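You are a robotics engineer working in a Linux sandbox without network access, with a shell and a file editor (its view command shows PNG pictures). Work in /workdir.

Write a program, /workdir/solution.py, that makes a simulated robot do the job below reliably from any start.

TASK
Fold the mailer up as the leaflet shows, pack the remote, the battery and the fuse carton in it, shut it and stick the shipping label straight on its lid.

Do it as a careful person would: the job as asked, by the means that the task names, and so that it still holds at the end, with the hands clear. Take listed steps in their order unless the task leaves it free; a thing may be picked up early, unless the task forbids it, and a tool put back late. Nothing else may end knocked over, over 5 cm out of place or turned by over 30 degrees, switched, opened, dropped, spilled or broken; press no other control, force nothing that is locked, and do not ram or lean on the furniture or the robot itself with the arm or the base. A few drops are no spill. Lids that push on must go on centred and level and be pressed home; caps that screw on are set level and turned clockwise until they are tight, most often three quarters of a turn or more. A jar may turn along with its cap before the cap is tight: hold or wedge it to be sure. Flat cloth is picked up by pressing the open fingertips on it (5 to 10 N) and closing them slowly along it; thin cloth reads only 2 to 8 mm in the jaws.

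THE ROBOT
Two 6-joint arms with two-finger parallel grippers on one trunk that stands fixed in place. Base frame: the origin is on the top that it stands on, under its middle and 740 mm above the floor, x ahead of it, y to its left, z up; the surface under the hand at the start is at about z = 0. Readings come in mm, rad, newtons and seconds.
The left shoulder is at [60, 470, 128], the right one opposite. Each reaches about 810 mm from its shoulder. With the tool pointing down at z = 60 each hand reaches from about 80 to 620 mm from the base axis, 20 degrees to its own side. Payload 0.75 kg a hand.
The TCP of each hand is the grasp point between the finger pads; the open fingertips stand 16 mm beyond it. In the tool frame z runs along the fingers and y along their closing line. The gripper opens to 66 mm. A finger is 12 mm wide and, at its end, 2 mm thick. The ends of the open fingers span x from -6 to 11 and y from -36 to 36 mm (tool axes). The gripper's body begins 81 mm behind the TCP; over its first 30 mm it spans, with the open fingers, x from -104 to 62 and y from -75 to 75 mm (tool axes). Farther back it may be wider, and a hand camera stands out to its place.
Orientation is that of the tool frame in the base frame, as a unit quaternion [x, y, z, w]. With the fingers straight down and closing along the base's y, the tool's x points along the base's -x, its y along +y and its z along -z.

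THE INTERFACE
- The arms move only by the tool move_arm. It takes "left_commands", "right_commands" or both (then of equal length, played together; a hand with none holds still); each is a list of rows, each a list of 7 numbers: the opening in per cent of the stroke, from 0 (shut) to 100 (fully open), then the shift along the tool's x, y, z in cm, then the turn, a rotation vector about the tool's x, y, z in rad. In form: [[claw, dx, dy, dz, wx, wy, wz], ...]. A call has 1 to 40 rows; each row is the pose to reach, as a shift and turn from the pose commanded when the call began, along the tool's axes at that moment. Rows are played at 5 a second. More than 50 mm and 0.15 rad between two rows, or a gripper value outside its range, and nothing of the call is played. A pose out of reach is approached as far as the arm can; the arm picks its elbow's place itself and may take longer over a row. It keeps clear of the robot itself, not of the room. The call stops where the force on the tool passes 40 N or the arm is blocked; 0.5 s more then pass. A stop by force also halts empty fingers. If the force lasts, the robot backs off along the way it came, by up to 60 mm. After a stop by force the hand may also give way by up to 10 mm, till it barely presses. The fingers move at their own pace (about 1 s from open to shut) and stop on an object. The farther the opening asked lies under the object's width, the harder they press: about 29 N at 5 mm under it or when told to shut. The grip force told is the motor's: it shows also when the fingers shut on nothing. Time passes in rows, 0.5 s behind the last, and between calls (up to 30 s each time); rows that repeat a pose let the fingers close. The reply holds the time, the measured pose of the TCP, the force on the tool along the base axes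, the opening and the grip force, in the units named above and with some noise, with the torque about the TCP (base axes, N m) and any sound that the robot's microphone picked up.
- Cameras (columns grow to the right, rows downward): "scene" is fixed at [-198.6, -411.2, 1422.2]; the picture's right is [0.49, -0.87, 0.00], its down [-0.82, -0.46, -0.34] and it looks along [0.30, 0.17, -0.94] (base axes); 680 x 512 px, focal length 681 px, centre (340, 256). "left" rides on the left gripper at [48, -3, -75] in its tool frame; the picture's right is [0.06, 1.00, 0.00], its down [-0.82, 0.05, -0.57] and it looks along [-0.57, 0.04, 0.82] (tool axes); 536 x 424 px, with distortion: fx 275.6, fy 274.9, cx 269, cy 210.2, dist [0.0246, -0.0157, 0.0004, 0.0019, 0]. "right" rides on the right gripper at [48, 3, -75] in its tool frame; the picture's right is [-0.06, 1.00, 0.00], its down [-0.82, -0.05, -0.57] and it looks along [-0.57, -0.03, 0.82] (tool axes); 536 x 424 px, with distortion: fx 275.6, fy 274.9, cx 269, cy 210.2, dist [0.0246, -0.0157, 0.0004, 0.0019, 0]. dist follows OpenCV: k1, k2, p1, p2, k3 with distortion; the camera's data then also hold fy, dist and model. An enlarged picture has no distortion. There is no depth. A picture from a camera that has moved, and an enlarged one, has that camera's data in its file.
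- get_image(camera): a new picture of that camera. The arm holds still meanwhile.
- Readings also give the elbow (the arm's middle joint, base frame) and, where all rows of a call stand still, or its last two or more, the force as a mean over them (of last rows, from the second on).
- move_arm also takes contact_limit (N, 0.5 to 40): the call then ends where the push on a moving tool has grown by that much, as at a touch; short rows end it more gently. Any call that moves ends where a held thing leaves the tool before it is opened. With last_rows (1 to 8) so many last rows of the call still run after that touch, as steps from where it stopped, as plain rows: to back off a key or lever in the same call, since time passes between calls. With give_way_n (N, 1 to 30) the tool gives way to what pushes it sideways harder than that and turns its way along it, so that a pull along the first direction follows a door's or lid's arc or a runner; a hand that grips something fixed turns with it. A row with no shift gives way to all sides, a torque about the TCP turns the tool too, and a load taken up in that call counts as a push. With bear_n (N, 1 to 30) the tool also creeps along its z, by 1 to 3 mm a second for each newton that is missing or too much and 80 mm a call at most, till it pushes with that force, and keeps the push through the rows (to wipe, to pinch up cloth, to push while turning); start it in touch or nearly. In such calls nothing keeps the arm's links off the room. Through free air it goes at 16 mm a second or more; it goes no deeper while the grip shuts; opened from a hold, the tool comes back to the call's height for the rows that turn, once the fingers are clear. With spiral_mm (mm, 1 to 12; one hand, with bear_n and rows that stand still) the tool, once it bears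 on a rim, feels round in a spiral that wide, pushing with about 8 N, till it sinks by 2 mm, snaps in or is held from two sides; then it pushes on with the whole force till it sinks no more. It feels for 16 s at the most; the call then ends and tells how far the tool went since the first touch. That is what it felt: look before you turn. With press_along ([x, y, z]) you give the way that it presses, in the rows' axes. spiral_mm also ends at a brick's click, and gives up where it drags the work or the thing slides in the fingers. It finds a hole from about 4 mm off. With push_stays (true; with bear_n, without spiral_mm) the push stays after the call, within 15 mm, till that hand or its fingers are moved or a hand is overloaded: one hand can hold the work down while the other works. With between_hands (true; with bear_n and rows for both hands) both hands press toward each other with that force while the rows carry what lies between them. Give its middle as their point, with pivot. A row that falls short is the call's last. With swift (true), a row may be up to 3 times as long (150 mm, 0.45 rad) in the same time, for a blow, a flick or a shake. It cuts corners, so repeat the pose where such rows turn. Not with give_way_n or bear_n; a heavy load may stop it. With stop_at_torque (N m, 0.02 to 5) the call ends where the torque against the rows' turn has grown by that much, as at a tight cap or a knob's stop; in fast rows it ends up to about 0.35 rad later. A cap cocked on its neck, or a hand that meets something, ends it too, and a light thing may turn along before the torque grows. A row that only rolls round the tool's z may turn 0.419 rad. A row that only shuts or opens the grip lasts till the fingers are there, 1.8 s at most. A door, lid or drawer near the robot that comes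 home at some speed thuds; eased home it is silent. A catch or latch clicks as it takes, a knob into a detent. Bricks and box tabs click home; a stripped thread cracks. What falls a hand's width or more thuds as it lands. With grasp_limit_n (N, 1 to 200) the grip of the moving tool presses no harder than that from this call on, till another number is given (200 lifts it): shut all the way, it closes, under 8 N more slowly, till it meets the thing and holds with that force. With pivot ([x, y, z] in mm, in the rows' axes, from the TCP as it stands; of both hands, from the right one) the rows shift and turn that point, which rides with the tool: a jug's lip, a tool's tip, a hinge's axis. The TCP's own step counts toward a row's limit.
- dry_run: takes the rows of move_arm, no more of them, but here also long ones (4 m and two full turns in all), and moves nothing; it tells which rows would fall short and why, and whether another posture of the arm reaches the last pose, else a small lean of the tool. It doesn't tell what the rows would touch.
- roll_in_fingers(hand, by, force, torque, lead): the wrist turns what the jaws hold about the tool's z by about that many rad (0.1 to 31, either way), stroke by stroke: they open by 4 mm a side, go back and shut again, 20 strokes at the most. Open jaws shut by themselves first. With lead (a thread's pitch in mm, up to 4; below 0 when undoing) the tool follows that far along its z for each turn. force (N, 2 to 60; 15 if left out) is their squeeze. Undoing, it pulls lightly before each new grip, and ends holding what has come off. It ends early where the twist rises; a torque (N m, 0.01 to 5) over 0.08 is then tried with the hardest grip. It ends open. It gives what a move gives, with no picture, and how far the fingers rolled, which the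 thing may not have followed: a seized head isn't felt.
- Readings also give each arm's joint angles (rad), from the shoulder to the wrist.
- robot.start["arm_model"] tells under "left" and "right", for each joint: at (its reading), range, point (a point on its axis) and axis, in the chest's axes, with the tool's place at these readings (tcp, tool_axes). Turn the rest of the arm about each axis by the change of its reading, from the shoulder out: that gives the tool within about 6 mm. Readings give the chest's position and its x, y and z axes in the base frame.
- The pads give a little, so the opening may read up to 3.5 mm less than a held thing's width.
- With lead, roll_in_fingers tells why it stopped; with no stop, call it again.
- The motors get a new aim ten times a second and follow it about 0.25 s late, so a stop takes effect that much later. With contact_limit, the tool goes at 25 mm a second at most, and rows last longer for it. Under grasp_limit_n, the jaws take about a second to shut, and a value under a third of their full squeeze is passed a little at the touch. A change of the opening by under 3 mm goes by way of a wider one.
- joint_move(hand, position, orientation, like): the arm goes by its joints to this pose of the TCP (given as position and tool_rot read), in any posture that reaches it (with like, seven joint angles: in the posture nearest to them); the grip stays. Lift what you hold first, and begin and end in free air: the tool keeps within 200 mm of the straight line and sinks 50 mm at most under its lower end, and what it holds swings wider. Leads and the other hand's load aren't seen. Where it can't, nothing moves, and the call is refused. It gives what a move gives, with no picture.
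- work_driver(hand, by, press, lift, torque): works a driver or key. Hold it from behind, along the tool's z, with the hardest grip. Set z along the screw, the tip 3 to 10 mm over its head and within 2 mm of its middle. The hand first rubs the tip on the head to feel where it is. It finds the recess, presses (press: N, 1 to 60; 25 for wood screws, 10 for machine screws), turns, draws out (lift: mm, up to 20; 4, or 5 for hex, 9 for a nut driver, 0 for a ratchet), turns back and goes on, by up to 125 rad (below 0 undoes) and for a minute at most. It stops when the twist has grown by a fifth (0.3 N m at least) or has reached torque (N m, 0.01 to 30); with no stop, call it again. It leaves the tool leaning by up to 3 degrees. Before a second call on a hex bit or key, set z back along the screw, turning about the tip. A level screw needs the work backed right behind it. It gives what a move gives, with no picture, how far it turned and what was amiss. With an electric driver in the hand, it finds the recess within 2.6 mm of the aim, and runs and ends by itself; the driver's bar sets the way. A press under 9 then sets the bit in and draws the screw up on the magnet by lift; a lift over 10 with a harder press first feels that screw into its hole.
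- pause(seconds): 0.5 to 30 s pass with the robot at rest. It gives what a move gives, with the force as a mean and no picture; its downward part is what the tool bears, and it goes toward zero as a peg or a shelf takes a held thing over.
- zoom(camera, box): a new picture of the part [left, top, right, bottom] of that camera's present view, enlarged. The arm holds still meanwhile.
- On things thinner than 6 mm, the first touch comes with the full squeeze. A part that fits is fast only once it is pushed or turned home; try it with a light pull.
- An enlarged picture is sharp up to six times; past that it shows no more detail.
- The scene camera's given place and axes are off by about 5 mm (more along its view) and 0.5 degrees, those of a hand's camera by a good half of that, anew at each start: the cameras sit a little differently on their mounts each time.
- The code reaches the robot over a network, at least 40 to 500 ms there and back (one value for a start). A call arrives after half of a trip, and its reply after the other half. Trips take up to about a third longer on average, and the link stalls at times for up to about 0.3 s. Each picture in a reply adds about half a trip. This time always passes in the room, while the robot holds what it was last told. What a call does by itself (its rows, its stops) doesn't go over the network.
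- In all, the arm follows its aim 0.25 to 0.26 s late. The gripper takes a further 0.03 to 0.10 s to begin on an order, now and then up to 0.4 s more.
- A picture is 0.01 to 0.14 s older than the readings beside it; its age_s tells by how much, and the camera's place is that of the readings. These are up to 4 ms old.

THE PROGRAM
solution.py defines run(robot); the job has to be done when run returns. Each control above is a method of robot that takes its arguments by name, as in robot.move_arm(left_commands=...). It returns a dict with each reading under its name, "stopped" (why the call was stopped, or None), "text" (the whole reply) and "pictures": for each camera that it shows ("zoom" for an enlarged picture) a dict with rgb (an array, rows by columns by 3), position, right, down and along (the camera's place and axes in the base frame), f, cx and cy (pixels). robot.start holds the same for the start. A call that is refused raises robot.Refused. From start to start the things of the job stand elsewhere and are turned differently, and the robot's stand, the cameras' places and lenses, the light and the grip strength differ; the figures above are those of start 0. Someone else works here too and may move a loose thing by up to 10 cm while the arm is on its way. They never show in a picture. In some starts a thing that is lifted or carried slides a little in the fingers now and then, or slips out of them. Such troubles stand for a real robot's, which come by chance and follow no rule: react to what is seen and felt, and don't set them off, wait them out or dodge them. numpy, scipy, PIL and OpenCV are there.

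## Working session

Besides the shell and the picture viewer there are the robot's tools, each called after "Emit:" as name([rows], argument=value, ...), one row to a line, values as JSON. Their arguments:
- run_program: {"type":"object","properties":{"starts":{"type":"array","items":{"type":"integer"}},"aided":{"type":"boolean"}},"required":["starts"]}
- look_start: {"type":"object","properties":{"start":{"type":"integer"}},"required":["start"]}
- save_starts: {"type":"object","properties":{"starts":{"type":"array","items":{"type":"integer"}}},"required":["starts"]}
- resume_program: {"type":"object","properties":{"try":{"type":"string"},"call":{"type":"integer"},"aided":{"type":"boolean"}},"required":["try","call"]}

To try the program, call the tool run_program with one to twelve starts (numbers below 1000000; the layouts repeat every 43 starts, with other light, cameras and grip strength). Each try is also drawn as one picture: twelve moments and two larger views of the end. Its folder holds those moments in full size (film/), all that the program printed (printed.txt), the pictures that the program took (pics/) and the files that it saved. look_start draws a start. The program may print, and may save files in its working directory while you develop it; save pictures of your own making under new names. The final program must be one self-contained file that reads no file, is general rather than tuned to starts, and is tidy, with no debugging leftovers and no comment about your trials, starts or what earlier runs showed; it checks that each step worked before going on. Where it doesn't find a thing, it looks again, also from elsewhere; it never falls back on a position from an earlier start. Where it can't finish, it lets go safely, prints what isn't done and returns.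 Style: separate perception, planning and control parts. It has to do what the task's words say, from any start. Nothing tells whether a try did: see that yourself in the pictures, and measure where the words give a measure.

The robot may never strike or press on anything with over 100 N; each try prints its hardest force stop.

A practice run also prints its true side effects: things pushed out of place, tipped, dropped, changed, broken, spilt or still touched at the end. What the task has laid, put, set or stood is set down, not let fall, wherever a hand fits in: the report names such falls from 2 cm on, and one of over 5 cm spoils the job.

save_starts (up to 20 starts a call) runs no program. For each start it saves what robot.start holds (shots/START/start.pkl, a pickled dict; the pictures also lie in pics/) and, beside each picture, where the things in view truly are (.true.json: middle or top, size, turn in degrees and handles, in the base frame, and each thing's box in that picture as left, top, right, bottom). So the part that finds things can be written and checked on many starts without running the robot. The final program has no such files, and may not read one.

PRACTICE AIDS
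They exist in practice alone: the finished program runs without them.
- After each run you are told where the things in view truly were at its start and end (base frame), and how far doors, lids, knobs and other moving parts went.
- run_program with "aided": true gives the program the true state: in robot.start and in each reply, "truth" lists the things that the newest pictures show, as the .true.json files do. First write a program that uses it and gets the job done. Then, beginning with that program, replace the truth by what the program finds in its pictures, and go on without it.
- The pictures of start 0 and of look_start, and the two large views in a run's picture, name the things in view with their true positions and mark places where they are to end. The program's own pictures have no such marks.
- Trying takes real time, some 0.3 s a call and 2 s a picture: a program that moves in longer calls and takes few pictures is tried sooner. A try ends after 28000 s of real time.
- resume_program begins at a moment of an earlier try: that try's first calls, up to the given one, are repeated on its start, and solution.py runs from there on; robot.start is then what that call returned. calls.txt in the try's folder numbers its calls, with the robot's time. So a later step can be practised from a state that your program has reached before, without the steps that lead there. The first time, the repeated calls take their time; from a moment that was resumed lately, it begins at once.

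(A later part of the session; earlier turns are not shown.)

```bash
cd /workdir; cat runs/058_start510/out.txt | cut -c1-220; for r in runs/058_start*; do echo -n "$r: "; grep -A3 "fold_wing" $r/out.txt | grep -o "by [a-z]*\|w[LR][0-9]*" | tr '\n' ' ';  echo; grep END $r/out.txt | cut -d'|' -f2;  grep -B3 ">>.*\(force\|stopped\)" $r/out.txt | grep "@\|>>.*\(force\|stopped\)" | cut -c1-150; done
```

```text
calib 5 / 10 (177,-179,143.5) gauge (-2,6,-0.4)
survey rem err(-1,4,2.4) bat err(-1,-1,8.4) fus err(-1,-1,-5.6) lab err(-2,2,0.4)
@19 set_up
  slide to [ 285. -120.  -90.]
  #23 saw remote err(1,-0,0.0)
  #25 saw remote err(2,-0,-0.2)
  park remote (617,-342,-32.6)
  #37 saw fuse carton err(0,-3,0.3)
  #39 saw fuse carton err(0,-3,0.4)
  park fuse carton (299,-498,156.0)
  #57 127s (172,-184,141.5) d(13,67,22.9) L-4 T-25 rR35 iR37
  #65 171s (171,-192,139.2) d(15,48,17.4) T-22 rR32 iR34 wL4 ERR(1,0,0.3) L-5 doubt0.03/0.00
  #73 196s (203,-190,123.2) d(5,14,3.4) L-0 T2 rR-2 iR4 wR-2
  #81 229s (429,-99,112.8) d(-21,144,-157.2) F38 T-10 oR-24 rR55 iR80 feR-18 wR-12 iL3 beL15 feL-42 wL137 ERR(-43,56,-109.6) F38 oR-24 rR55 iR80 wR-12 feL-42 doubt0.28/0.18
  #85 263s (360,-86,-137.9) d(-1,0,-0.2) L-4 iL-4 wL-1
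   >> 89 ['stopped in row 10 (right hand): the force on the tool passed its limit at 40 N (the readings are from after the stop); the commanded pose is now the m']
  #95 290s (341,-95,-130.4) d(-25,56,-40.4) beL4
  #98 296s (341,-95,-130.5) d(0,0,-0.1) wL-4 ERR(-0,-1,-0.2) L-5
  #106 326s (260,-124,-91.4) d(4,-25,-1.4) rR0 wL-0
  #114 351s (273,-119,-90.8) d(-1,-12,-0.8) 
  #122 375s (270,-115,-92.0) d(-5,-15,-2.0) 
  #130 400s (267,-112,-93.1) d(-8,-18,-3.1) 
  #138 426s (263,-108,-94.6) d(-12,-22,-4.6) 
  #146 453s (260,-107,-96.3) d(-13,-25,-6.3) 
  #149 458s (261,-107,-96.2) d(-0,0,0.0) 
  #157 485s (263,-109,-95.8) d(-11,-22,-5.8) 
  #160 490s (263,-108,-95.8) d(-0,-0,0.0) 
  #168 515s (263,-110,-95.1) d(-10,-22,-5.1) 
  #176 541s (262,-110,-95.4) d(-10,-23,-5.4) 
  #179 546s (262,-111,-95.3) d(1,-0,0.0) 
  GET CLEAR None
END 551s real 1194s  | rem[199 374   8] 63 t0 bat[357 270   8] -38 t0 fus[383  72   8] -108 t0 shi[-284 -250   75] -125 t0
runs/058_start431: by left wL65 by left wL90 by right wR37 by right wR88 
 rem[-49   7  11] -0 t0 bat[61  1 11] -178 t0 fus[ 8 -1 11] -0 t0 shi[21  8 72] -1 t2
runs/058_start475: by left wL21 by left wL87 by right by right wR88 
 rem[-53   7  11] 179 t0 bat[53 -1 11] -1 t0 fus[ 2  2 11] -180 t0 shi[14  6 72] 0 t2
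   >> 114 ['stopped in row 5 (left hand): the force on the tool passed its limit at 48 N (the readings are from after the stop); the commanded pose is
runs/058_start479: by left wL32 by left wL88 by right wR60 by right wR88 
 rem[-51   7  11] -180 t0 bat[57  4 11] -180 t0 fus[ 5  1 11] -180 t0 shi[19  6 72] -1 t2
runs/058_start482: by left wL27 by left wL88 by right wR58 by right wR91 
 rem[-51   7  11] 180 t0 bat[58 -0 11] -179 t0 fus[ 6  3 11] 180 t0 shi[14  6 72] -1 t2
   >> 337 ['heard: thud', 'stopped in row 12 (left hand): the held thing left the tool; the commanded pose is now the measured one']
runs/058_start483: by left wL42 by left wL87 by right by right wR89 
 rem[-53   7  11] 180 t0 bat[57 -0 11] 1 t0 fus[ 4  1 11] 1 t0 shi[18  5 72] -0 t2
@103 raise_front
   >> 112 ['stopped in row 15 (left hand): the force on the tool passed its limit at 40 N (the readings are from after the stop); the commanded pose i
runs/058_start484: by left wL62 by left wL88 by right by right wR88 
 rem[-49   6  11] -179 t0 bat[59  4 11] -178 t0 fus[ 7  2 11] -0 t0 shi[15  7 72] 180 t2
runs/058_start487: by left wL56 by left wL88 by right wR28 by right wR88 
 rem[-49   8  11] 180 t0 bat[61  0 11] 2 t0 fus[ 8  1 11] 180 t0 shi[19  6 72] -1 t2
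   >> 79 ['stopped in row 3 (right hand): the force on the tool passed its limit at 40 N (the readings are from after the stop); the commanded pose is
   >> 92 ['stopped in row 3 (right hand): the force on the tool passed its limit at 40 N (the readings are from after the stop); the commanded pose is
runs/058_start491: by left wL88 by right wR35 by right wR89 
 rem[-51   5  11] 179 t0 bat[59 -0 11] 1 t0 fus[ 5  2 11] -1 t0 shi[20  7 72] -0 t2
runs/058_start496: by left wL37 by left wL88 by right wR69 by right wR89 
 rem[-51   7  11] 178 t0 bat[57 -1 11] -179 t0 fus[ 4  1 11] -1 t0 shi[13 10 72] -180 t2
runs/058_start502: by left wL27 by left wL88 by right wR52 by right wR88 
 rem[-54   7  11] 179 t0 bat[58  3 11] -179 t0 fus[ 4  0 11] -0 t0 shi[19 10 72] -0 t2
runs/058_start510: 
 rem[199 374   8] 63 t0 bat[357 270   8] -38 t0 fus[383  72   8] -108 t0 shi[-284 -250   75] -125 t0
   >> 89 ['stopped in row 10 (right hand): the force on the tool passed its limit at 40 N (the readings are from after the stop); the commanded pose i
runs/058_start514: by left wL59 by left wL87 by right by right wR90 
 rem[-55   7  11] 0 t0 bat[56  2 11] 179 t0 fus[ 2  2 11] -1 t0 shi[11 12 72] -180 t2
```

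```bash
cd /workdir; grep -n "^def \|^class \|^# ----" src/36_handling.py src/30_planning.py; sed -n '/^# ---- Slid/,/^# ---- [^S]/p' src/36_handling.py
```

```text
src/36_handling.py:1:# ---- Looking round, and handling the items and the label
src/36_handling.py:12:def near_shoulder(hand, goal, height):
src/36_handling.py:19:def with_mailer(room, mailer):
src/36_handling.py:28:def item_grip(name, lean):
src/36_handling.py:32:def spare(room, hand, ways):
src/36_handling.py:37:def best_item_grip(room, name, item, ready=None):
src/36_handling.py:51:def pushes(name, item, hand, quarter, length):
src/36_handling.py:62:def tugs(name, item, quarter, length):
src/36_handling.py:71:def nudges(room, name, item):
src/36_handling.py:85:def best_viewpoint(room, hand, point, height, camera):
src/36_handling.py:98:def parking_place(room, name, hand, item, lean, wanted):
src/36_handling.py:113:def packing_place(name, packed):
src/36_handling.py:122:def leaves_room_for_flap(name, item):
src/36_handling.py:126:def grip_in_box(name, item):
src/36_handling.py:136:def packing_ways(name, hand, lean, place):
src/36_handling.py:156:def label_pinch(skew):
src/36_handling.py:161:def peel_label(bend, skew, camera):
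src/36_handling.py:179:def draw_label(hand, label, place):
src/36_handling.py:186:def show_label(hand, skew, camera):
src/36_handling.py:197:def label_place(angles):
src/36_handling.py:202:def lay_label(plan, target, held_at, camera):
src/36_handling.py:228:def press_label(plan, angles):
src/36_handling.py:244:def clear_of_box(ways):
src/36_handling.py:248:def hands_apart(plan):
src/36_handling.py:257:def label_plan(mailer, hand, grip, turns, slip=Frame()):
src/36_handling.py:263:def laying_slack(room, plan, poses):
src/36_handling.py:268:def label_options(room, label, mailer, movable=False):
src/36_handling.py:281:def last_steps(room, mailer, items, label):
src/30_planning.py:12:class Way:
src/30_planning.py:34:def hand_axes(lean, camera):
src/30_planning.py:39:def way(point, lean=(0, 0), camera=0, opening=0, finger=(0, 0), push=(0, 0, 0)):
src/30_planning.py:45:def with_both_hands(w, frame=Frame()):
src/30_planning.py:54:class Plan:
src/30_planning.py:86:def pose_of(frame):
src/30_planning.py:90:def carried(points, poses):
src/30_planning.py:96:def undersides(points, cell=12):
src/30_planning.py:102:def swept(ways):
src/30_planning.py:106:def arm_points(hand, w):
src/30_planning.py:114:def arms_meet(hand, ways, other_way):
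src/30_planning.py:120:def reach_slack(ways, poses=np.zeros((1, 3))):
src/30_planning.py:134:class Room:
src/30_planning.py:178:def fixtures(clear, mailer, items, label):
src/30_planning.py:191:def furnish(room, items, label):
src/30_planning.py:198:# ---- Where the mailer should stand, and how it gets there
src/30_planning.py:203:def coming_steps(mailer, count=9):
src/30_planning.py:214:def best_station(room, steps):
src/30_planning.py:228:def slide_paths(room, mailer, goal):
src/30_planning.py:262:def arms_apart(tips):
src/30_planning.py:272:def run_length(slack):
src/30_planning.py:278:def nook_posture(room, hand, track):
src/30_planning.py:294:def cage(room, path, lift):
src/30_planning.py:328:def tow(room, mailer, path):
src/30_planning.py:346:def plan_slide(room, mailer, goal, stalls):
```

```bash
cd /workdir; sed -n 118,365p src/30_planning.py; tools/mv.sh 058_start510 48 180 'F' | grep -v "^#.*l\[-2[23][0-9] [0-9]* 2[45][0-9]\]" | cut -c1-170 | head -90
```

```text
def reach_slack(ways, poses=np.zeros((1, 3))):
    """For each pose of the ways' frame, about how many mm the arms have to spare in reach and joint range."""
    slack = np.full(len(poses), np.inf)
    for hand, some in ways.items():
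        frames = [w.frame @ Frame(-TIP) for w in some]
        places, axes = np.array([f.p for f in frames]), np.array([f.R for f in frames])
        tcp = Frame(carried(places, poses), rot_z(poses[:, 2:]) @ axes)
        q, wrist = inverse(hand, tcp), tcp.p - tcp.R[..., 2] * WRIST_TO_TCP - SHOULDER[hand]
        q = np.unwrap(q, axis=1)
        slack = np.min([slack, REACH - np.linalg.norm(wrist, axis=-1).max(1),
                        150 * np.minimum(q - JOINT_LOW, JOINT_HIGH - q).min((1, 2))], 0)
    return slack


class Room:
    """What stands on the table: for each thing its height and every place's distance from it."""
    MARGIN = 12

    def __init__(self, things=()):
        self.things = dict(things)

    def adding(self, name, covered, height):
        outside, inside = (cv2.distanceTransform(mask.astype('u1'), cv2.DIST_L2, 5) for mask in (~covered, covered))
        return Room({**self.things, name: (height, (np.minimum(outside, 1000) - inside) * MAP_STEP)})

    def without(self, *names):
        return Room({name: thing for name, thing in self.things.items() if name not in names})

    def only(self, *names):
        return Room({name: self.things[name] for name in names if name in self.things})

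    def gaps(self, points):
        cells = np.moveaxis(map_cells(points), -1, 0)[::-1]
        gaps = np.full(points.shape[:-1], 500.0)
        for height, distance in self.things.values():
            near = points[..., 2] < height + 60
            found = map_coordinates(distance, cells[:, near], order=1, mode='nearest')
            gaps[near] = np.minimum(gaps[near], np.maximum(found, points[near][:, 2] - height))
        return gaps

    def cleared(self, way):
        """The way, shifted no more than it takes to keep the hand off things."""
        if self.gaps(way.points()).min() > self.MARGIN:
            return way
        shifts = corners(np.arange(-75, 76, 15), np.arange(-75, 76, 15), [0])
        gaps = np.minimum(self.gaps(way.points() + shifts[:, None]).min(1), self.MARGIN)
        return way.placed(Frame(shifts[np.argmax(gaps - np.linalg.norm(shifts, axis=1) / 2)]))

    def slack(self, ways, poses=np.zeros((1, 3)), also=np.zeros((0, 3))):
        """For each pose of the ways' frame, the mm to spare for the arms, and for further points that go along."""
        gaps = self.gaps(carried(undersides(np.r_[swept(ways), also]), poses)).min(1)
        return np.minimum(gaps - self.MARGIN, reach_slack(ways, poses))


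# What the arms' lower parts take up round their bases: radius and height.
ARM_STANDS = {'plates': (117, 25), 'bases': (108, 140), 'shoulders': (96, 200), 'upper arms': (68, 380)}


def fixtures(clear, mailer, items, label):
    """The room without the loose things: whatever is neither clear table nor one of them counts as tall."""
    known = clear | map_discs(BASES, 175)
    known |= map_area(mailer.frame(SLABS['blank'].points), 25) | map_area(feeder_outline(label), 40)
    for name, frame in items.items():
        known |= map_area(frame(rectangle(ITEMS[name])), 30)
    tall = cv2.morphologyEx((~known).astype('u1'), cv2.MORPH_OPEN, np.ones((7, 7))) > 0
    room = Room().adding('tall', tall | map_discs([MAST], 50), 1000)
    for name, (radius, height) in ARM_STANDS.items():
        room = room.adding(name, map_discs(BASES, radius), height)
    return room


def furnish(room, items, label):
    room = room.adding('feeder', map_area(feeder_outline(label)) | map_area(label(rectangle(LABEL))), FEEDER[2])
    for name, frame in items.items():
        room = room.adding(name, map_area(frame(rectangle(ITEMS[name]))), ITEMS[name][2])
    return room


# ---- Where the mailer should stand, and how it gets there
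BEST_STATION = vec(300, 0, -90 * DEG)
STATIONS = BEST_STATION + corners(np.arange(-60, 61, 15), np.arange(-165, 166, 15), np.arange(-35, 36, 7) * DEG)


def coming_steps(mailer, count=9):
    """For each of the next steps, the ways to choose from, and points on the mailer as it should be by then."""
    for later in range(count):
        plans = next_plans(mailer)
        if later and next_step(mailer)[0] is break_side:
            del plans[1:]
        if plans:
            yield [plan.ways() for plan in plans], mailer.points()
            mailer = mailer.changed(None, plans[0].result, plans[0].done)


def best_station(room, steps):
    """The pose with room for the first of the steps and, as far as can be, for those after it."""
    poses = STATIONS
    score = -np.linalg.norm((poses - BEST_STATION) * (1, 1, 300), axis=1) / 40
    for later, (choices, points) in enumerate(steps):
        slack = np.minimum(np.max([room.slack(ways, poses, points) for ways in choices], 0), AMPLE)
        if later:
            score += 0.8 ** later * (np.maximum(slack, 0) + 20 * (slack > 3))
        else:
            good = slack > slack.max() - 8
            poses, score = poses[good], (score + 2 * slack)[good]
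    return poses[score.argmax()]


def slide_paths(room, mailer, goal):
    """Rows of poses that take the mailer to the goal, clear of what is fixed and if possible of items; best first."""
    start, middle = pose_of(mailer.frame), vec(0, 50, 0)
    points = undersides(mailer.points(), 20) - middle
    fixed, loose = room.without(*ITEMS), room.only(*ITEMS)
    turn, tries = wrap(goal[2] - start[2]), []
    for by in [turn] + [turn - np.sign(turn) * 2 * np.pi] * int(abs(turn) > 2):
        ends = np.array([start, (*goal[:2], start[2] + by)])
        ends[:, :2] = carried(middle[None], ends)[:, 0, :2]
        share = np.linspace(0, 1, 12 + int(abs(by) * 9))
        waves = np.sin(np.pi * share[:, None] * np.arange(1, 6))

        def path(x):
            return np.linspace(*ends, len(share)) + waves @ x.reshape(-1, 3) / (1, 1, 250)

        def misfit(x):
            moved = carried(points, path(x))
            return np.r_[np.maximum(30 - fixed.gaps(moved).min(1), 0),
                         0.1 * np.maximum(30 - loose.gaps(moved).min(1), 0),
                         0.2 * (np.diff(path(x), axis=0) * (1, 1, 250)).ravel()]

        bulges = np.pad(corners(np.arange(-90, 91, 30), np.arange(-150, 151, 30), [0]), ((0, 0), (0, 12)))
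        fit = least_squares(misfit, min(bulges, key=lambda x: np.square(misfit(x)).sum()), x_scale=30, max_nfev=20)
        tries.append((fit.cost, path(fit.x)))
    tries.sort(key=lambda pair: pair[0])
    return [np.c_[carried(-middle[None], poses)[:, 0, :2], poses[:, 2]] for _, poses in tries]


# Inner corners of the flat mailer: where a fingertip is set down, and where it then lodges.
NOOKS = {'behind': ((164, 75, 0), (153.5, 64.5, 0)), 'before': ((164, -75, 0), (153.5, -64.5, 0)),
         'tuck': ((101, 254, 0), (90, 246, 0)), 'thumb': ((0, -137, 0), (0, -123, 0))}
NOOK_PAIRS = [('behind', 'before'), ('tuck', 'before'), ('behind', 'thumb'), ('tuck', 'thumb')]


def arms_apart(tips):
    """For rows of places of both hands, how far each is from the other arm, seen from above."""
    gaps = []
    for hand in HANDS:
        arm, to = ((tips[h] - SHOULDER[hand])[:, :2] for h in (hand, OTHER[hand]))
        share = np.clip((arm * to).sum(1) / (arm * arm).sum(1), 0, 1)
        gaps.append(np.linalg.norm(to - arm * share[:, None], axis=1))
    return np.min(gaps, 0)


def run_length(slack):
    """The last index up to which there is room, and the least slack till then."""
    end = np.argmax(np.r_[slack, -1] < 0) - 1
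    return end, slack[:end + 1].min(initial=AMPLE)


def nook_posture(room, hand, track):
    """The axes in which a hand can follow a nook farthest, and its slack along the track."""
    options = []
    x, y, _ = SHOULDER[hand] - track[:12, 1].mean(0)
    # A fingertip that is pushed outward over the table digs in when near its shoulder, the more so the lower it is.
    outward = (track[:, 1] - SHOULDER[hand])[:, :2] @ (1, 1j)
    heading = np.diff(np.r_[track[:1, 0], track[:, 1]], axis=0)[:, :2] @ (1, 1j)
    glide = (np.abs(outward) - (305 - 25 * track[0, 0, 2]) * np.cos(np.angle(heading / outward))) / 3
    for lean, veer, camera in product((16, 5), (0, -35, 35), (90, -90)):
        bearing = np.arctan2(y, x) / DEG + veer
        tip = way((0, 0, 0), rot_z(bearing * DEG)[:2, 0] * lean, bearing + camera)
        slack = np.min([glide, *(room.slack({hand: [tip]}, track[:, lodged]) for lodged in (0, 1))], 0)
        options.append((run_length(slack), tip.frame.R, slack))
    return max(options, key=lambda option: option[0])[1:]


def cage(room, path, lift):
    """How far along the path two fingertips in facing nooks can take the flat mailer, and the moves for that."""
    tracks = {(nook, s): carried(np.array(NOOKS[nook]) * (s, 1, 1) + UP * lift, path)
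              for nook, s in product(NOOKS, (1, -1))}
    postures = {(hand, nook): nook_posture(room, hand, tracks[nook]) for hand, nook in product(HANDS, tracks)}

    def merit(nooks):
        apart = arms_apart({hand: tracks[nook][:, 1] for hand, nook in nooks.items()})
        return run_length(np.min([apart - 195, *(postures[pair][1] for pair in nooks.items())], 0))

    def tip(hand, i, lodged, push=(0, 0, 0)):
        return Way(Frame(tracks[nooks[hand]][i, lodged], postures[hand, nooks[hand]][0]), 0, push)

    def entering(hand):
        outside, lodged = tracks[nooks[hand]][0]
        drag = 4.3 * unit(lodged - outside) - 5 * UP
        return ([tip(hand, 0, 0).but(up) for up in (7, 3, 1)] + [tip(hand, 0, 0, -3 * UP)]
                + [tip(hand, 0, 0, drag), tip(hand, 0, 1, drag), pressing(hand, 0)])

    def pressing(hand, i):
        own, other = (tracks[nooks[h]][:, 1] for h in (hand, OTHER[hand]))
        onward = unit(np.gradient(own, axis=0)[i]) * (0 < i < end)
        return tip(hand, i, 1, 3.5 * unit(other[i] - own[i]) + 4.7 * onward - 5 * UP)

    choices = product(NOOK_PAIRS, (1, -1), (HANDS, HANDS[::-1]))
    nooks = max((dict(zip(hands, zip(pair, (s, -s)))) for pair, s, hands in choices), key=merit)
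    end = merit(nooks)[0]
    return end, [({hand: [tip(hand, 0, 0).but(130)] for hand in HANDS}, dict(speed=FAST, learn=0.5, by_joints=True)),
                 ({hand: [tip(hand, 0, 0).but(16)] for hand in HANDS}, dict(speed=FAST, learn=0.4)),
                 ({hand: entering(hand) for hand in HANDS}, dict(speed=35)),
                 ({hand: [pressing(hand, i) for i in range(1, end + 1)] for hand in HANDS}, dict(speed=90)),
                 ({hand: [tip(hand, end, 1).but(up) for up in (0, 3, 8, 130)] for hand in HANDS}, {})]


def tow(room, mailer, path):
    """The path's end, and the moves that take the mailer there by its standing front wall."""
    options = []
    for hand in HANDS:
        def grip(i, angle, up, opening):
            return wall_grip(angle, 40).but(up, opening).on_side_of(hand).placed(on_table(*path[i]))

        front, aside = mailer.angles['front'], BESIDE.on_side_of(hand)
        way_in = [aside.placed(mailer.frame), grip(0, front, 45, 40), grip(0, front, 0, 40)]
        way_out = [grip(-1, 88, 45, 30), aside.placed(on_table(*path[-1]))]
        moves = [(way_in, dict(speed=FAST, learn=0.3)), ([grip(0, 88, 0, 20)], {}), ([grip(0, 88, 0, 0)], {}),
                 ([grip(i, 88, 1, 0) for i in range(len(path))], dict(speed=80, turn=0.25)),
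                 ([grip(-1, 88, 0, 30)], {}), (way_out, dict(speed=FAST))]
        slack = room.slack({hand: [w for ways, _ in moves for w in ways]})[0]
        options.append((slack, [({hand: ways}, how) for ways, how in moves]))
    return len(path) - 1, max(options, key=lambda option: option[0])[1]


def plan_slide(room, mailer, goal, stalls):
    """A path to the goal, how far along it the mailer gets in one go, and the moves. Stalls lift the fingertips."""
    fixed, paths = room.without(*ITEMS), slide_paths(room, mailer, goal)
    if mailer.angles['front'] > WALL_STILL_UP:
        return paths[0], *tow(fixed, mailer, paths[0])
    for lift in (0, 0.8, 1.6)[stalls % 3:]:
        best = max(((path, *cage(fixed, path, lift)) for path in paths), key=lambda option: min(option[1], 4))
        if best[1] > 0:
            break
    return best


#48 :2250 r[-313 169 220] e[0 0 0] F[4 2 -5] w57 | [179 -173 2] 144
#49 :2164 l[83 -242 251] e[0 1 1] F[0 1 0] w66 r[-189 128 251] e[2 1 1] F[-2 -3 2] w66 | [179 -173 2] 144
#50 113s slide l[-2 -138 133] e[-2 -1 3] F[7 -5 -3] w0 r[-163 76 129] e[1 1 -1] F[0 1 2] w0 | [179 -173 2] 144
#51 115s slide l[1 -137 14] e[1 0 -2] F[0 1 2] w0 r[-163 76 14] e[1 1 -2] F[1 0 3] w0 | [179 -173 2] 144
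#52 118s slide l[3 -122 -2] e[3 1 -2] F[4 -3 0] w0 r[-153 64 0] e[0 0 0] F[0 1 -1] w0 | [175 -177 2] 145
#53 121s slide l[-86 -152 -2] e[5 7 -2] F[14 -7 3] w0 r[-151 75 1] e[0 0 1] F[-2 -4 -4] w0 | [175 -179 2] 142
#54 124s slide l[-79 -165 116] e[12 -6 -14] F[0 1 -3] w0 r[-151 76 134] e[0 0 4] F[0 -1 -4] w0 | [175 -179 2] 142
#55 :2164 l[192 -125 247] e[0 0 -3] F[-9 1 4] w66 r[-211 94 252] e[1 0 2] F[1 -1 -3] w66 | [175 -179 2] 142
#58 156s slide l[-1 -136 132] e[-1 1 2] F[7 -5 -2] w0 r[-165 76 129] e[-1 1 -1] F[-1 0 1] w0 | [175 -179 2] 142
#59 158s slide l[1 -138 15] e[1 -2 -1] F[-1 0 2] w0 r[-164 74 16] e[0 -1 0] F[0 -1 2] w0 | [175 -179 2] 142
#60 161s slide l[2 -122 -2] e[2 1 -2] F[2 -1 2] w0 r[-152 63 0] e[1 -2 0] F[-1 0 0] w0 | [170 -182 2] 143
#61 164s slide l[-71 -142 -2] e[6 7 -2] F[14 -6 3] w0 r[-157 77 2] e[0 -3 2] F[0 -4 -2] w0 | [174 -187 2] 139
#62 166s slide l[-66 -153 121] e[10 -4 -9] F[-7 5 0] w0 r[-158 79 134] e[-1 -1 4] F[-1 -1 -3] w0 | [174 -187 2] 139
#63 :2164 l[190 -158 246] e[0 2 -4] F[-9 1 2] w66 r[-201 83 257] e[0 0 7] F[0 -1 -3] w66 | [174 -187 2] 139
#66 181s slide l[-1 -137 132] e[-1 0 2] F[8 -6 -2] w0 r[-164 75 130] e[0 0 0] F[-1 0 2] w0 | [174 -187 2] 139
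#67 183s slide l[0 -139 15] e[0 -2 -1] F[-2 1 3] w0 r[-164 75 17] e[0 0 1] F[-1 -1 4] w0 | [174 -187 2] 139
#68 186s slide l[3 -122 -2] e[2 1 -2] F[5 -3 1] w0 r[-153 64 0] e[0 -1 0] F[0 2 -3] w0 | [168 -188 2] 140
#69 189s slide l[-69 -145 -2] e[4 6 -2] F[14 -7 4] w0 r[-155 79 1] e[0 2 0] F[-4 0 0] w0 | [204 -186 2] 124
#70 192s slide l[-53 -160 118] e[20 -9 -12] F[-9 4 0] w0 r[-157 76 133] e[-2 -1 3] F[0 0 -3] w0 | [206 -185 2] 123
#71 :2164 l[199 -156 245] e[-1 1 -4] F[-8 0 2] w66 r[-198 71 254] e[1 0 4] F[2 0 -3] w66 | [206 -185 2] 123
#74 208s slide l[11 -138 127] e[11 -1 -3] F[10 -2 -2] w0 r[164 75 130] e[0 0 0] F[-1 1 1] w0 | [206 -185 2] 123
#75 210s slide l[2 -136 12] e[2 1 -4] F[5 0 1] w0 r[166 77 18] e[2 2 2] F[1 -1 3] w0 | [206 -185 2] 123
#76 212s slide l[0 -122 -2] e[0 1 -2] F[-10 -2 8] w0 r[154 66 0] e[1 2 0] F[4 3 4] w0 | [202 -187 2] 123
#77 221s slide l[81 -9 -3] e[0 -6 -3] F[10 -6 4] w0 r[-145 -70 0] e[5 6 0] F[4 15 11] w0 | [361 -79 2] -137
#78 224s slide l[82 -1 127] e[1 2 -4] F[8 -4 -3] w0 r[-152 -78 132] e[-2 -1 2] F[0 0 -2] w0 | [361 -79 2] -137
#83 :2164 l[-122 -192 246] e[-1 0 -4] F[0 8 4] w66 r[97 215 252] e[0 2 2] F[6 -3 -3] w66 | [361 -79 2] -137
#86 272s slide l[-1 -138 128] e[-1 -1 -2] F[1 0 3] w0 r[102 257 131] e[1 3 1] F[-6 3 1] w0 | [361 -79 2] -137
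#87 274s slide l[0 -139 16] e[0 -2 0] F[0 1 2] w0 r[101 254 16] e[0 0 0] F[-1 0 2] w0 | [361 -79 2] -137
#88 276s slide l[0 -122 0] e[0 1 0] F[-1 -5 0] w0 r[90 243 -1] e[0 -3 -1] F[0 -1 0] w0 | [362 -80 2] -137
#89 279s slide l[93 -128 0] e[0 0 0] F[5 5 5] w0 r[80 247 -1] e[0 0 0] F[-4 0 5] w0 | [342 -89 2] -130
#92 :2089 l[95 -128 167] e[2 1 -3] F[1 0 -4] w0 r[81 249 172] e[0 2 2] F[-1 1 -2] w0 | [342 -89 2] -130
#96 :2164 l[-173 -158 248] e[0 1 -2] F[1 7 4] w66 r[138 179 252] e[0 -1 2] F[5 -2 -4] w66 | [342 -89 2] -130
#99 306s slide l[-164 -76 129] e[0 0 -2] F[-1 -2 0] w0 r[164 75 132] e[0 0 2] F[-6 1 1] w0 | [342 -89 2] -130
#100 308s slide l[-164 -74 18] e[0 1 1] F[1 2 4] w0 r[165 74 15] e[1 -1 -2] F[0 0 3] w0 | [342 -89 2] -130
#101 311s slide l[-149 -66 -1] e[4 -1 -2] F[0 -1 2] w0 r[154 63 0] e[0 -2 0] F[1 -1 -1] w0 | [335 -92 2] -130
#102 317s slide l[-18 -173 1] e[1 2 0] F[-3 -7 2] w0 r[128 118 2] e[-2 -4 1] F[7 -4 8] w0 | [261 -118 2] -91
#103 320s slide l[-20 -174 130] e[0 2 -1] F[-1 0 -4] w0 r[128 125 134] e[-2 3 3] F[0 0 -4] w0 | [261 -118 2] -91
#107 335s slide l[-163 -74 130] e[1 1 -1] F[6 3 0] w0 r[165 76 129] e[1 1 -2] F[1 0 3] w0 | [261 -118 2] -91
#108 337s slide l[-164 -75 17] e[0 0 0] F[1 0 3] w0 r[163 73 19] e[-1 -2 2] F[-1 0 3] w0 | [261 -118 2] -91
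#109 340s slide l[-154 -63 2] e[-1 1 1] F[-3 0 0] w0 r[152 65 0] e[-1 0 -1] F[0 2 0] w0 | [260 -115 2] -92
#110 343s slide l[-156 -41 1] e[0 3 0] F[-6 -2 2] w0 r[144 93 2] e[-3 -1 1] F[3 -6 6] w0 | [274 -113 2] -91
#111 346s slide l[-156 -43 131] e[1 0 0] F[1 0 -4] w0 r[147 96 134] e[0 3 4] F[-2 0 -4] w0 | [275 -113 2] -90
#115 360s slide l[-164 -75 130] e[0 0 -1] F[7 3 1] w0 r[165 76 131] e[1 1 0] F[0 0 2] w0 | [275 -113 2] -90
#116 362s slide l[-164 -75 17] e[0 0 0] F[1 1 2] w0 r[163 75 17] e[-1 0 0] F[0 1 4] w0 | [275 -113 2] -90
#117 364s slide l[-152 -63 2] e[2 1 1] F[-2 0 0] w0 r[152 63 0] e[-1 -2 -1] F[1 0 0] w0 | [272 -109 2] -92
#118 368s slide l[-151 -52 1] e[1 3 0] F[-5 -1 2] w0 r[151 78 -1] e[-2 0 -1] F[3 -4 3] w0 | [272 -109 2] -92
#119 370s slide l[-151 -54 131] e[2 1 0] F[0 0 -3] w0 r[154 80 134] e[0 2 3] F[1 2 -3] w0 | [272 -109 2] -92
#123 384s slide l[-164 -76 131] e[0 -1 0] F[5 2 -1] w0 r[164 77 130] e[0 2 -1] F[1 1 2] w0 | [272 -109 2] -92
#124 386s slide l[-162 -76 17] e[2 -1 0] F[1 1 2] w0 r[163 73 17] e[-2 -2 1] F[0 0 2] w0 | [272 -109 2] -92
#125 389s slide l[-154 -64 2] e[0 0 1] F[-3 -1 -1] w0 r[153 64 0] e[0 -1 -1] F[0 2 0] w0 | [269 -106 2] -93
#126 393s slide l[-145 -52 1] e[1 3 0] F[-5 -2 0] w0 r[154 84 0] e[-2 -2 -1] F[2 -3 0] w0 | [269 -106 2] -93
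#127 395s slide l[-146 -54 133] e[1 1 3] F[2 1 -3] w0 r[158 87 134] e[2 2 3] F[0 1 -3] w0 | [269 -106 2] -93
#131 410s slide l[-164 -74 131] e[0 1 0] F[6 2 0] w0 r[165 75 130] e[1 0 -1] F[0 0 2] w0 | [269 -106 2] -93
#132 412s slide l[-163 -77 17] e[1 -2 0] F[0 -1 3] w0 r[163 75 17] e[-1 0 0] F[0 0 2] w0 | [269 -106 2] -93
#133 415s slide l[-153 -63 2] e[0 1 1] F[-3 -1 0] w0 r[154 62 -1] e[0 -3 -1] F[2 -2 -2] w0 | [265 -103 2] -94
#134 418s slide l[-142 -51 1] e[1 3 0] F[-7 -2 0] w0 r[156 90 0] e[-2 -2 -1] F[2 -3 0] w0 | [265 -103 2] -94
#135 421s slide l[-142 -53 131] e[1 2 0] F[0 -1 -4] w0 r[159 94 135] e[2 3 4] F[0 1 -4] w0 | [265 -103 2] -94
#139 436s slide l[-166 -75 130] e[-2 0 -1] F[6 2 2] w0 r[165 77 131] e[2 2 1] F[1 1 3] w0 | [265 -103 2] -94
#140 438s slide l[-163 -75 18] e[0 0 1] F[0 -1 3] w0 r[163 73 17] e[-2 -2 0] F[-2 2 2] w0 | [265 -103 2] -94
#141 441s slide l[-152 -63 1] e[1 1 1] F[-2 0 0] w0 r[154 62 0] e[0 -2 -1] F[2 -1 -1] w0 | [262 -101 2] -96
#142 444s slide l[-136 -52 1] e[2 2 0] F[-6 -3 2] w0 r[157 97 0] e[-1 -2 -1] F[2 -5 1] w0 | [262 -101 2] -96
#143 447s slide l[-136 -53 131] e[2 1 0] F[1 0 -3] w0 r[159 103 134] e[1 4 3] F[0 0 -4] w0 | [262 -101 2] -96
#150 468s slide l[-164 -75 131] e[0 0 0] F[5 3 0] w0 r[165 77 131] e[1 2 0] F[0 0 3] w0 | [262 -101 2] -96
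#151 470s slide l[-164 -76 17] e[0 -1 0] F[1 0 3] w0 r[164 74 16] e[0 -1 0] F[-1 1 3] w0 | [262 -101 2] -96
#152 473s slide l[-154 -64 -1] e[0 1 -1] F[0 0 0] w0 r[153 63 0] e[0 -2 -1] F[1 0 0] w0 | [259 -103 2] -97
#153 476s slide l[-134 -53 1] e[2 2 0] F[-6 -2 2] w0 r[154 104 -1] e[-2 -3 -2] F[3 -5 3] w0 | [264 -103 2] -95
#154 479s slide l[-134 -54 131] e[1 2 0] F[1 1 -4] w0 r[157 109 134] e[1 2 3] F[-1 0 -4] w0 | [264 -103 2] -95
#161 499s slide l[-165 -73 130] e[-1 2 -1] F[6 3 0] w0 r[165 76 131] e[1 1 0] F[-1 1 2] w0 | [264 -103 2] -95
#162 501s slide l[-165 -75 17] e[-1 0 0] F[1 0 2] w0 r[163 73 18] e[-1 -2 1] F[0 0 2] w0 | [264 -103 2] -95
#163 504s slide l[-153 -65 0] e[0 0 -1] F[-2 -2 -1] w0 r[154 63 0] e[1 -1 -1] F[-1 1 0] w0 | [261 -105 2] -97
#164 507s slide l[-135 -55 1] e[2 1 0] F[-5 -3 1] w0 r[155 101 -1] e[-1 -2 -2] F[1 -4 1] w0 | [265 -104 2] -95
#165 510s slide l[-134 -56 131] e[3 0 0] F[1 -1 -4] w0 r[158 106 133] e[2 3 2] F[0 2 -5] w0 | [265 -104 2] -95
#169 525s slide l[-163 -75 131] e[1 0 0] F[6 3 0] w0 r[164 77 131] e[0 2 0] F[0 0 2] w0 | [265 -104 2] -95
#170 527s slide l[-163 -76 18] e[1 -1 1] F[1 0 3] w0 r[162 73 17] e[-2 -2 0] F[-1 0 3] w0 | [265 -104 2] -95
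#171 530s slide l[-154 -64 0] e[0 0 -1] F[-3 -1 -1] w0 r[155 63 0] e[1 -1 -1] F[1 0 -2] w0 | [262 -106 2] -96
#172 533s slide l[-137 -53 1] e[2 3 0] F[-4 -2 2] w0 r[155 98 -1] e[-1 -2 -1] F[1 -3 1] w0 | [264 -105 2] -95
#173 536s slide l[-138 -54 131] e[1 1 0] F[1 0 -4] w0 r[158 103 133] e[3 3 2] F[-1 1 -4] w0 | [264 -105 2] -95
```

View /workdir/runs/058_start510/film.png

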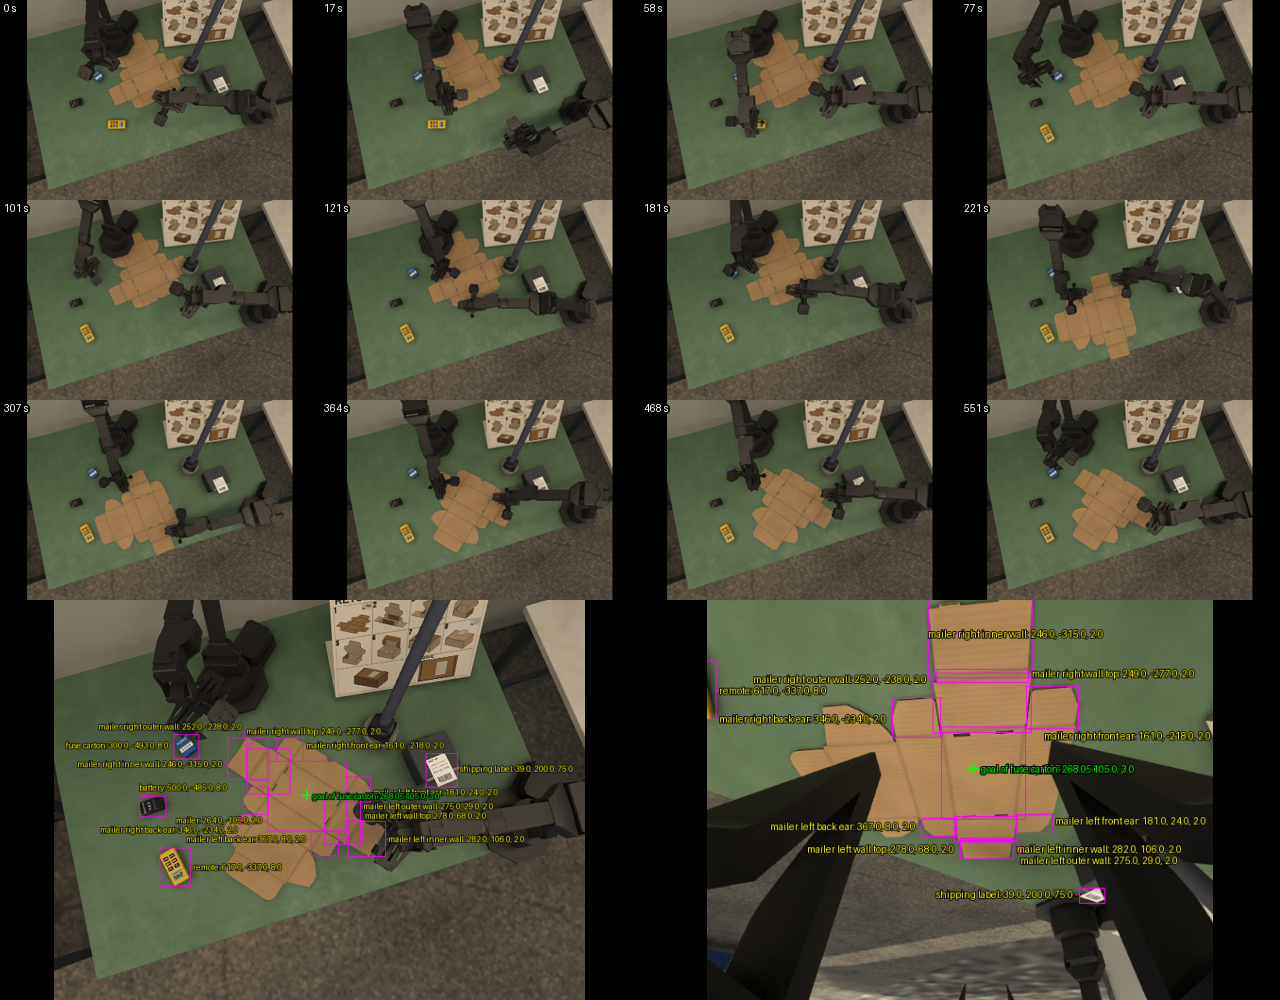

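```bash
cd /workdir; cat tools/rep.py; sed -n '/^def locate_camera/,/^def [a-z_]*(.*):$/p' src/*.py | head -60; sed -n '/^def fit_arms/,/^# ----/p' src/*.py | head -60; cat tools/fitm.py | head -30
```

```text
"""offline replay helpers"""
import sys,os,pickle,glob,json,time,types,numpy as np
from PIL import Image
sol=types.ModuleType('sol'); sys.modules['sol']=sol
exec(compile(''.join(open(f).read() for f in sorted(glob.glob('/workdir/src/*.py'))),'/workdir/solution.py','exec'),sol.__dict__)
globals().update({k:v for k,v in sol.__dict__.items() if not k.startswith('__')})
np.set_printoptions(precision=1,suppress=True,linewidth=200)
def short(n): return n[0].upper() if isinstance(n, str) else ''.join(w[0] for w in n[0].split()) + ('R' if n[1] > 0 else 'L')
def fmt(A, lim=2.5): return ' '.join(f'{short(n)}{a:.0f}' for n, a in A.items() if abs(a) > lim)
def fpose(F): return f'({F.p[0]:.0f},{F.p[1]:.0f},{F.yaw / DEG:.1f})' if F else 'NONE'
class Replay:
    class Refused(Exception): pass
    def __init__(s,d):
        s.d=d if '/' in d else '/workdir/runs/'+d; s.log,s.data,s.G=pickle.load(open(s.d+'/log.pkl','rb')); s.i=0; s.byn={e[0]:e for e in s.log}
        s.files={}
        for c in('left','right','zoom'):
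            ns=[e[0] for e in s.log[1:] if c in e[3]['pictures']]; fs=sorted(glob.glob(f'{s.d}/pics/*_{c}.png'),key=lambda f:int(os.path.basename(f).split('_')[0]))
            s.files.update({(n,c):f for n,f in zip(ns[::-1],fs[::-1])})
        s.views={e[1]:e for e in s.data if e[0]=='view'}
    @property
    def start(s): return s.reply(0)
    def reply(s,n):
        r=dict(s.byn[n][3]); r['pictures']={c:{**p,'rgb':np.array(Image.open(s.files.get((n,c),f'{s.d}/pics/000_{c}.png')).convert('RGB'))} for c,p in r['pictures'].items()}; return r
    def next(s,name):
        s.i+=1; assert s.log[s.i][1]==name,(s.i,name,s.log[s.i][1]); return s.reply(s.log[s.i][0])
    def move_arm(s,**k): return s.next('move_arm')
    def get_image(s,**k): return s.next('get_image')
    def joint_move(s,**k): return s.next('joint_move')
    def zoom(s,**k): return s.next('zoom')
    def truth(s,n): return {t['name']:t for e in s.log if e[0]<=n for t in e[3].get('truth') or []}
    def view(s,n):
        _,_,hand,frame,q,mount,width,_=s.views[n]; v=View(s.reply(n)['pictures'][hand],frame); v.hand,v.q,v.n,v.grip=hand,q,n,frame@mount.inverse()
        for f in both_fingers(FINGER,width): v.hide(v.grip(f))
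        return v
    def err(s,name,F,n):
        t=s.truth(n)['shipping label' if name=='label' else name]
        if F is None: return None
        D=(s.G@on_table(*t['centre'][:2],t['yaw']*DEG)).inverse()@F
        return on_table(*D.p[:2],D.yaw if name=='label' else wrap(2*D.yaw)/2)
def save(name,tiles,cols,scale=1):
    tiles=[np.clip(t,0,255).astype('u1') for t in tiles]; tiles+=[0*tiles[0]]*(-len(tiles)%cols)
    im=np.vstack([np.hstack(tiles[i:i+cols]) for i in range(0,len(tiles),cols)])
    Image.fromarray(cv2.resize(im,None,fx=scale,fy=scale,interpolation=cv2.INTER_AREA if scale<1 else cv2.INTER_CUBIC)).save(name)

_d=open('/workdir/exp/dev2.py').read(); exec(_d[_d.index('TRUE_NAMES = '):_d.index('def short')]+_d[_d.index('def true_angles'):_d.index('class Spy')])
def true_mailer(R,n):
    T={t['name']:t for k in (n-1,n) for t in R.byn[k][3].get('truth') or []}; A=true_angles(T); F=true_pose(T,A); return (R.G@F if F and R.G else None),A
def ck(run,n=None):
    ns=sorted(int(os.path.basename(f)[:-4]) for f in glob.glob(f'/workdir/runs/{run}/ck/[0-9]*.pkl'))
    return pickle.load(open(f'/workdir/runs/{run}/ck/{n or ns[-1]}.pkl','rb'))[0]
def locate_camera(view, mailer, trust=0.02):
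    """The camera's true frame, from the flat mailer's outline, and the weights of that frame's errors."""
    def moved(x):
        return Frame(view.frame.p + x[:3], rot(x[3:] / 300) @ view.frame.R)

    def misfit(x):
        return np.r_[((view.project(points, moved(x)) - seen) * normal).sum(1), x * trust]

    x = np.zeros(6)
    for reach in (40, 25, 15, 8, 4, 3):
        points, seen, normal = SLABS['blank'].edges(view, mailer, reach, moved(x))
        if len(points) < 60:
            return None
        fit = least_squares(misfit, x, loss='cauchy', f_scale=max(reach / 6, 0.6), x_scale=10, max_nfev=12)
        x = fit.x
    if np.median(np.abs(fit.fun)) > 0.6:
        return None
    spread = np.linalg.inv(fit.jac.T @ fit.jac) + np.eye(6) * 0.3 ** 2
    return moved(x), np.linalg.cholesky(np.linalg.inv(spread)).T


def finger_outline(opening):
def fit_arms(rounds, mounts):
    """Both arms' errors, and the mailer's shift in the last round, that explain where the cameras were found to be."""
    def unpack(x):
        shifts = [on_table(dx, dy, turn / 1000) for dx, dy, turn in x[32:].reshape(-1, 3)]
        return {'left': ArmModel('left', x[:16]), 'right': ArmModel('right', x[16:32])}, shifts

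    def misfit(x):
        models, shifts = unpack(x)
        rows = [x / np.r_[ArmModel.SPREAD, ArmModel.SPREAD, [25] * 3 * len(rounds)]]
        for sightings, shift in zip(rounds, shifts):
            for hand, q, found, weights in sightings:
                expected, found = models[hand].frame(q) @ models[hand].camera_turn @ mounts[hand], shift @ found
                turn = cv2.Rodrigues(expected.R @ found.R.T)[0].ravel()
                rows.append(weights @ np.r_[expected.p - found.p, 300 * turn])
        return np.concatenate(rows)

    fit = least_squares(misfit, np.zeros(32 + 3 * len(rounds)), max_nfev=6, x_scale=100)
    models, shifts = unpack(least_squares(misfit, fit.x, loss='soft_l1', f_scale=3, max_nfev=4).x)
    return models, shifts[-1]


# ---- The mailer as it folds: its die line, hinged at the creases, is matched to the pictures
"""fitm.py run [first last] [-p]: chain the mailer fit over a run's observations; -p draws /tmp/a.png"""
from rep import *
args=[a for a in sys.argv[1:] if a[0]!='-']; R=Replay(args[0]); lo,hi=map(int,args[1:3]) if len(args)>1 else (0,9999)
tiles=[]; prev=None
def draw(v,m):
    s=state_of(m); fr=SHEET.frames(s); flat,some=SHEET.edges(v,s,fr); at=v.project(SHEET.placed(fr,flat,SHEET.panel[some]))
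    im=cv2.resize(np.clip(v.rgb*1.3,0,255).astype('u1'),None,fx=2,fy=2,interpolation=cv2.INTER_CUBIC)
    for (x,y),h in zip(at,SHEET.hinge[some]): cv2.circle(im,(int((2*x+.5)*16),int((2*y+.5)*16)),20,(0,255,255) if h else (255,0,255),-1,shift=4)
    return im[:800,230:850]
for e in R.data:
    if e[0]=='mailer' and lo<=e[1][0]<=hi:
        _,ns,exp,bef,true,got,fresh=e; views=[R.view(n) for n in ns]
        for h in HANDS:
            if ('latched',h) in exp.done: exp=exp.changed(None,{**as_seen_by(h,LATCHED),'front':86,'back':85})
        t=time.process_time()
        m,doubt=fit_mailer(views,exp,bef); doubt=max(doubt); t=time.process_time()-t
        o=f'{ns[0]} {fpose(m.frame)} d{fpose(exp.frame.inverse()@m.frame)} {fmt(m.angles)}'
        F,A=true_mailer(R,ns[-1]); bad=True
        if F:
            D=F.inverse()@m.frame; bad=fmt({n:m.angles[n]-a for n,a in A.items() if n[0] not in('rim','inner') or abs(m.angles[n]-a)>25},3.5); o+=f' | ERR {D.p[0]:.1f} {D.p[1]:.1f} {D.yaw/DEG:.1f} '+bad
            bad=bad or np.linalg.norm(D.p)>1.8 or abs(D.yaw)>.012
        if bad or doubt>.02 or '-q' not in sys.argv: print(o,f'[{t:.1f}s {doubt:.3f}]',flush=True)
        if '-p' in sys.argv: tiles+=[draw(v,m) for v in views]
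if tiles: save('/tmp/a.png',tiles,2 if len(tiles)<3 else 4,1 if len(tiles)<3 else .75)
```

```bash
cd /workdir; for r in runs/05[23578]_start* runs/049_start*; do echo -n "${r#runs/} L$(( ${r##*start} % 43 )): "; awk '/^calib/{c++; printf "%s/%s ", $2,$4} c==1&&/^  #.* d\(/{printf "%s ", $4} c==1&&/>>.*force/{printf "STOP "}' $r/out.txt; echo; done | grep -v ": 10/10 \(d([-0-9,.]*) \)\?\(d([-0-9,.]*) \)\?[0-9]/[0-9] $" | cut -c1-200
```

```text
052_start301 L0: 10/10 STOP d(94,45,94.9) d(-0,0,0.0) d(-1,2,0.6) 8/8 
052_start303 L2: 10/10 d(-3,-2,0.5) d(4,0,1.1) d(-1,2,0.7) d(-0,2,0.3) 
052_start306 L5: 6/10 d(-3,5,-2.1) 6/6 
052_start318 L17: 9/10 d(1,-1,-0.7) 8/8 
052_start323 L22: 10/10 STOP d(14,0,-6.4) STOP d(14,0,-6.4) STOP d(16,0,-6.3) STOP d(16,1,-6.3) STOP d(16,1,-6.3) STOP d(16,1,-6.3) d(2,1,-0.6) 8/8 
052_start334 L33: 8/10 d(-1,3,2.1) 8/8 
053_start345 L1: 10/10 STOP d(28,-72,85.3) d(-1,-0,-0.1) d(-7,-33,11.5) d(0,-0,0.1) d(1,1,-1.1) 8/8 
053_start348 L4: 10/10 STOP d(-28,-97,-29.5) d(-0,-1,-0.2) STOP d(-21,-64,-17.2) d(-0,-0,-0.1) d(-2,0,1.0) 8/8 
053_start358 L14: 9/10 STOP d(166,-145,15.0) d(-2,-1,0.0) d(76,-58,4.3) d(-0,-0,0.0) d(2,-1,-1.3) 8/8 
053_start362 L18: 9/10 d(8,5,0.8) d(3,1,0.6) d(-0,0,0.1) 8/8 
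053_start373 L29: 9/10 d(2,0,-0.8) d(-0,0,0.0) 8/8 
053_start381 L37: 5/10 d(-2,8,-1.6) 8/8 
053_start383 L39: 9/10 d(-1,2,0.1) d(2,3,0.1) d(-4,0,0.4) d(0,-2,0.3) d(-2,-11,3.9) d(1,-2,-1.0) 8/8 
053_start385 L41: 9/10 STOP d(-35,-156,-1.2) d(0,1,-0.1) d(-6,-14,0.3) d(-1,2,0.8) 8/8 
055_start389 L2: 10/10 d(-3,-0,1.2) STOP d(38,5,17.8) d(-0,-0,0.0) d(2,-0,-1.0) 8/8 
055_start411 L24: 9/10 d(0,-1,-1.1) 8/8 
055_start412 L25: 9/10 d(-1,1,1.1) 8/8 
057_start433 L3: 9/10 d(2,1,-0.7) 8/8 
057_start434 L4: 10/10 d(61,-15,-28.5) d(0,0,-0.0) d(4,-3,-0.7) 8/8 
057_start463 L33: 9/10 d(0,3,3.1) 8/8 
058_start431 L1: 10/10 d(-122,-135,93.1) d(-0,0,0.1) d(0,-4,0.5) d(1,-2,0.4) 8/8 
058_start483 L10: 10/10 d(79,-48,-12.1) d(-0,0,0.0) d(1,-1,-0.9) 8/8 
058_start487 L14: 9/10 STOP d(173,-147,16.5) d(-1,-0,-0.0) STOP d(163,-134,18.6) d(-1,-0,0.0) d(41,-26,8.4) d(0,-1,0.0) d(2,-3,-1.4) 8/8 
058_start491 L18: 10/10 d(-1,1,-0.0) d(3,-1,2.2) d(-0,0,0.0) 8/8 
058_start502 L29: 9/10 d(1,1,-0.9) d(-0,-0,0.0) 8/8 
058_start510 L37: 5/10 d(13,67,22.9) d(15,48,17.4) d(5,14,3.4) d(-21,144,-157.2) d(-1,0,-0.2) STOP d(-25,56,-40.4) d(0,0,-0.1) d(4,-25,-1.4) d(-1,-12,-0.8) d(-5,-15,-2.0) d(-8,-18,-3.1) d(-12,-22,-4.6
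058_start514 L41: 9/10 d(-0,-1,-1.1) 8/8 
049_start249 L34: 10/10 d(3,-1,-0.4) 10/10 
049_start286 L28: 10/10 STOP d(21,-50,-33.6) d(3,-1,-0.7) 10/10 
049_start288 L30: 8/10 d(2,3,2.7) 8/8 
049_start299 L41: 9/10 STOP d(-34,-155,-1.1) d(0,0,-0.1) d(-0,-4,0.2) 8/8 
```

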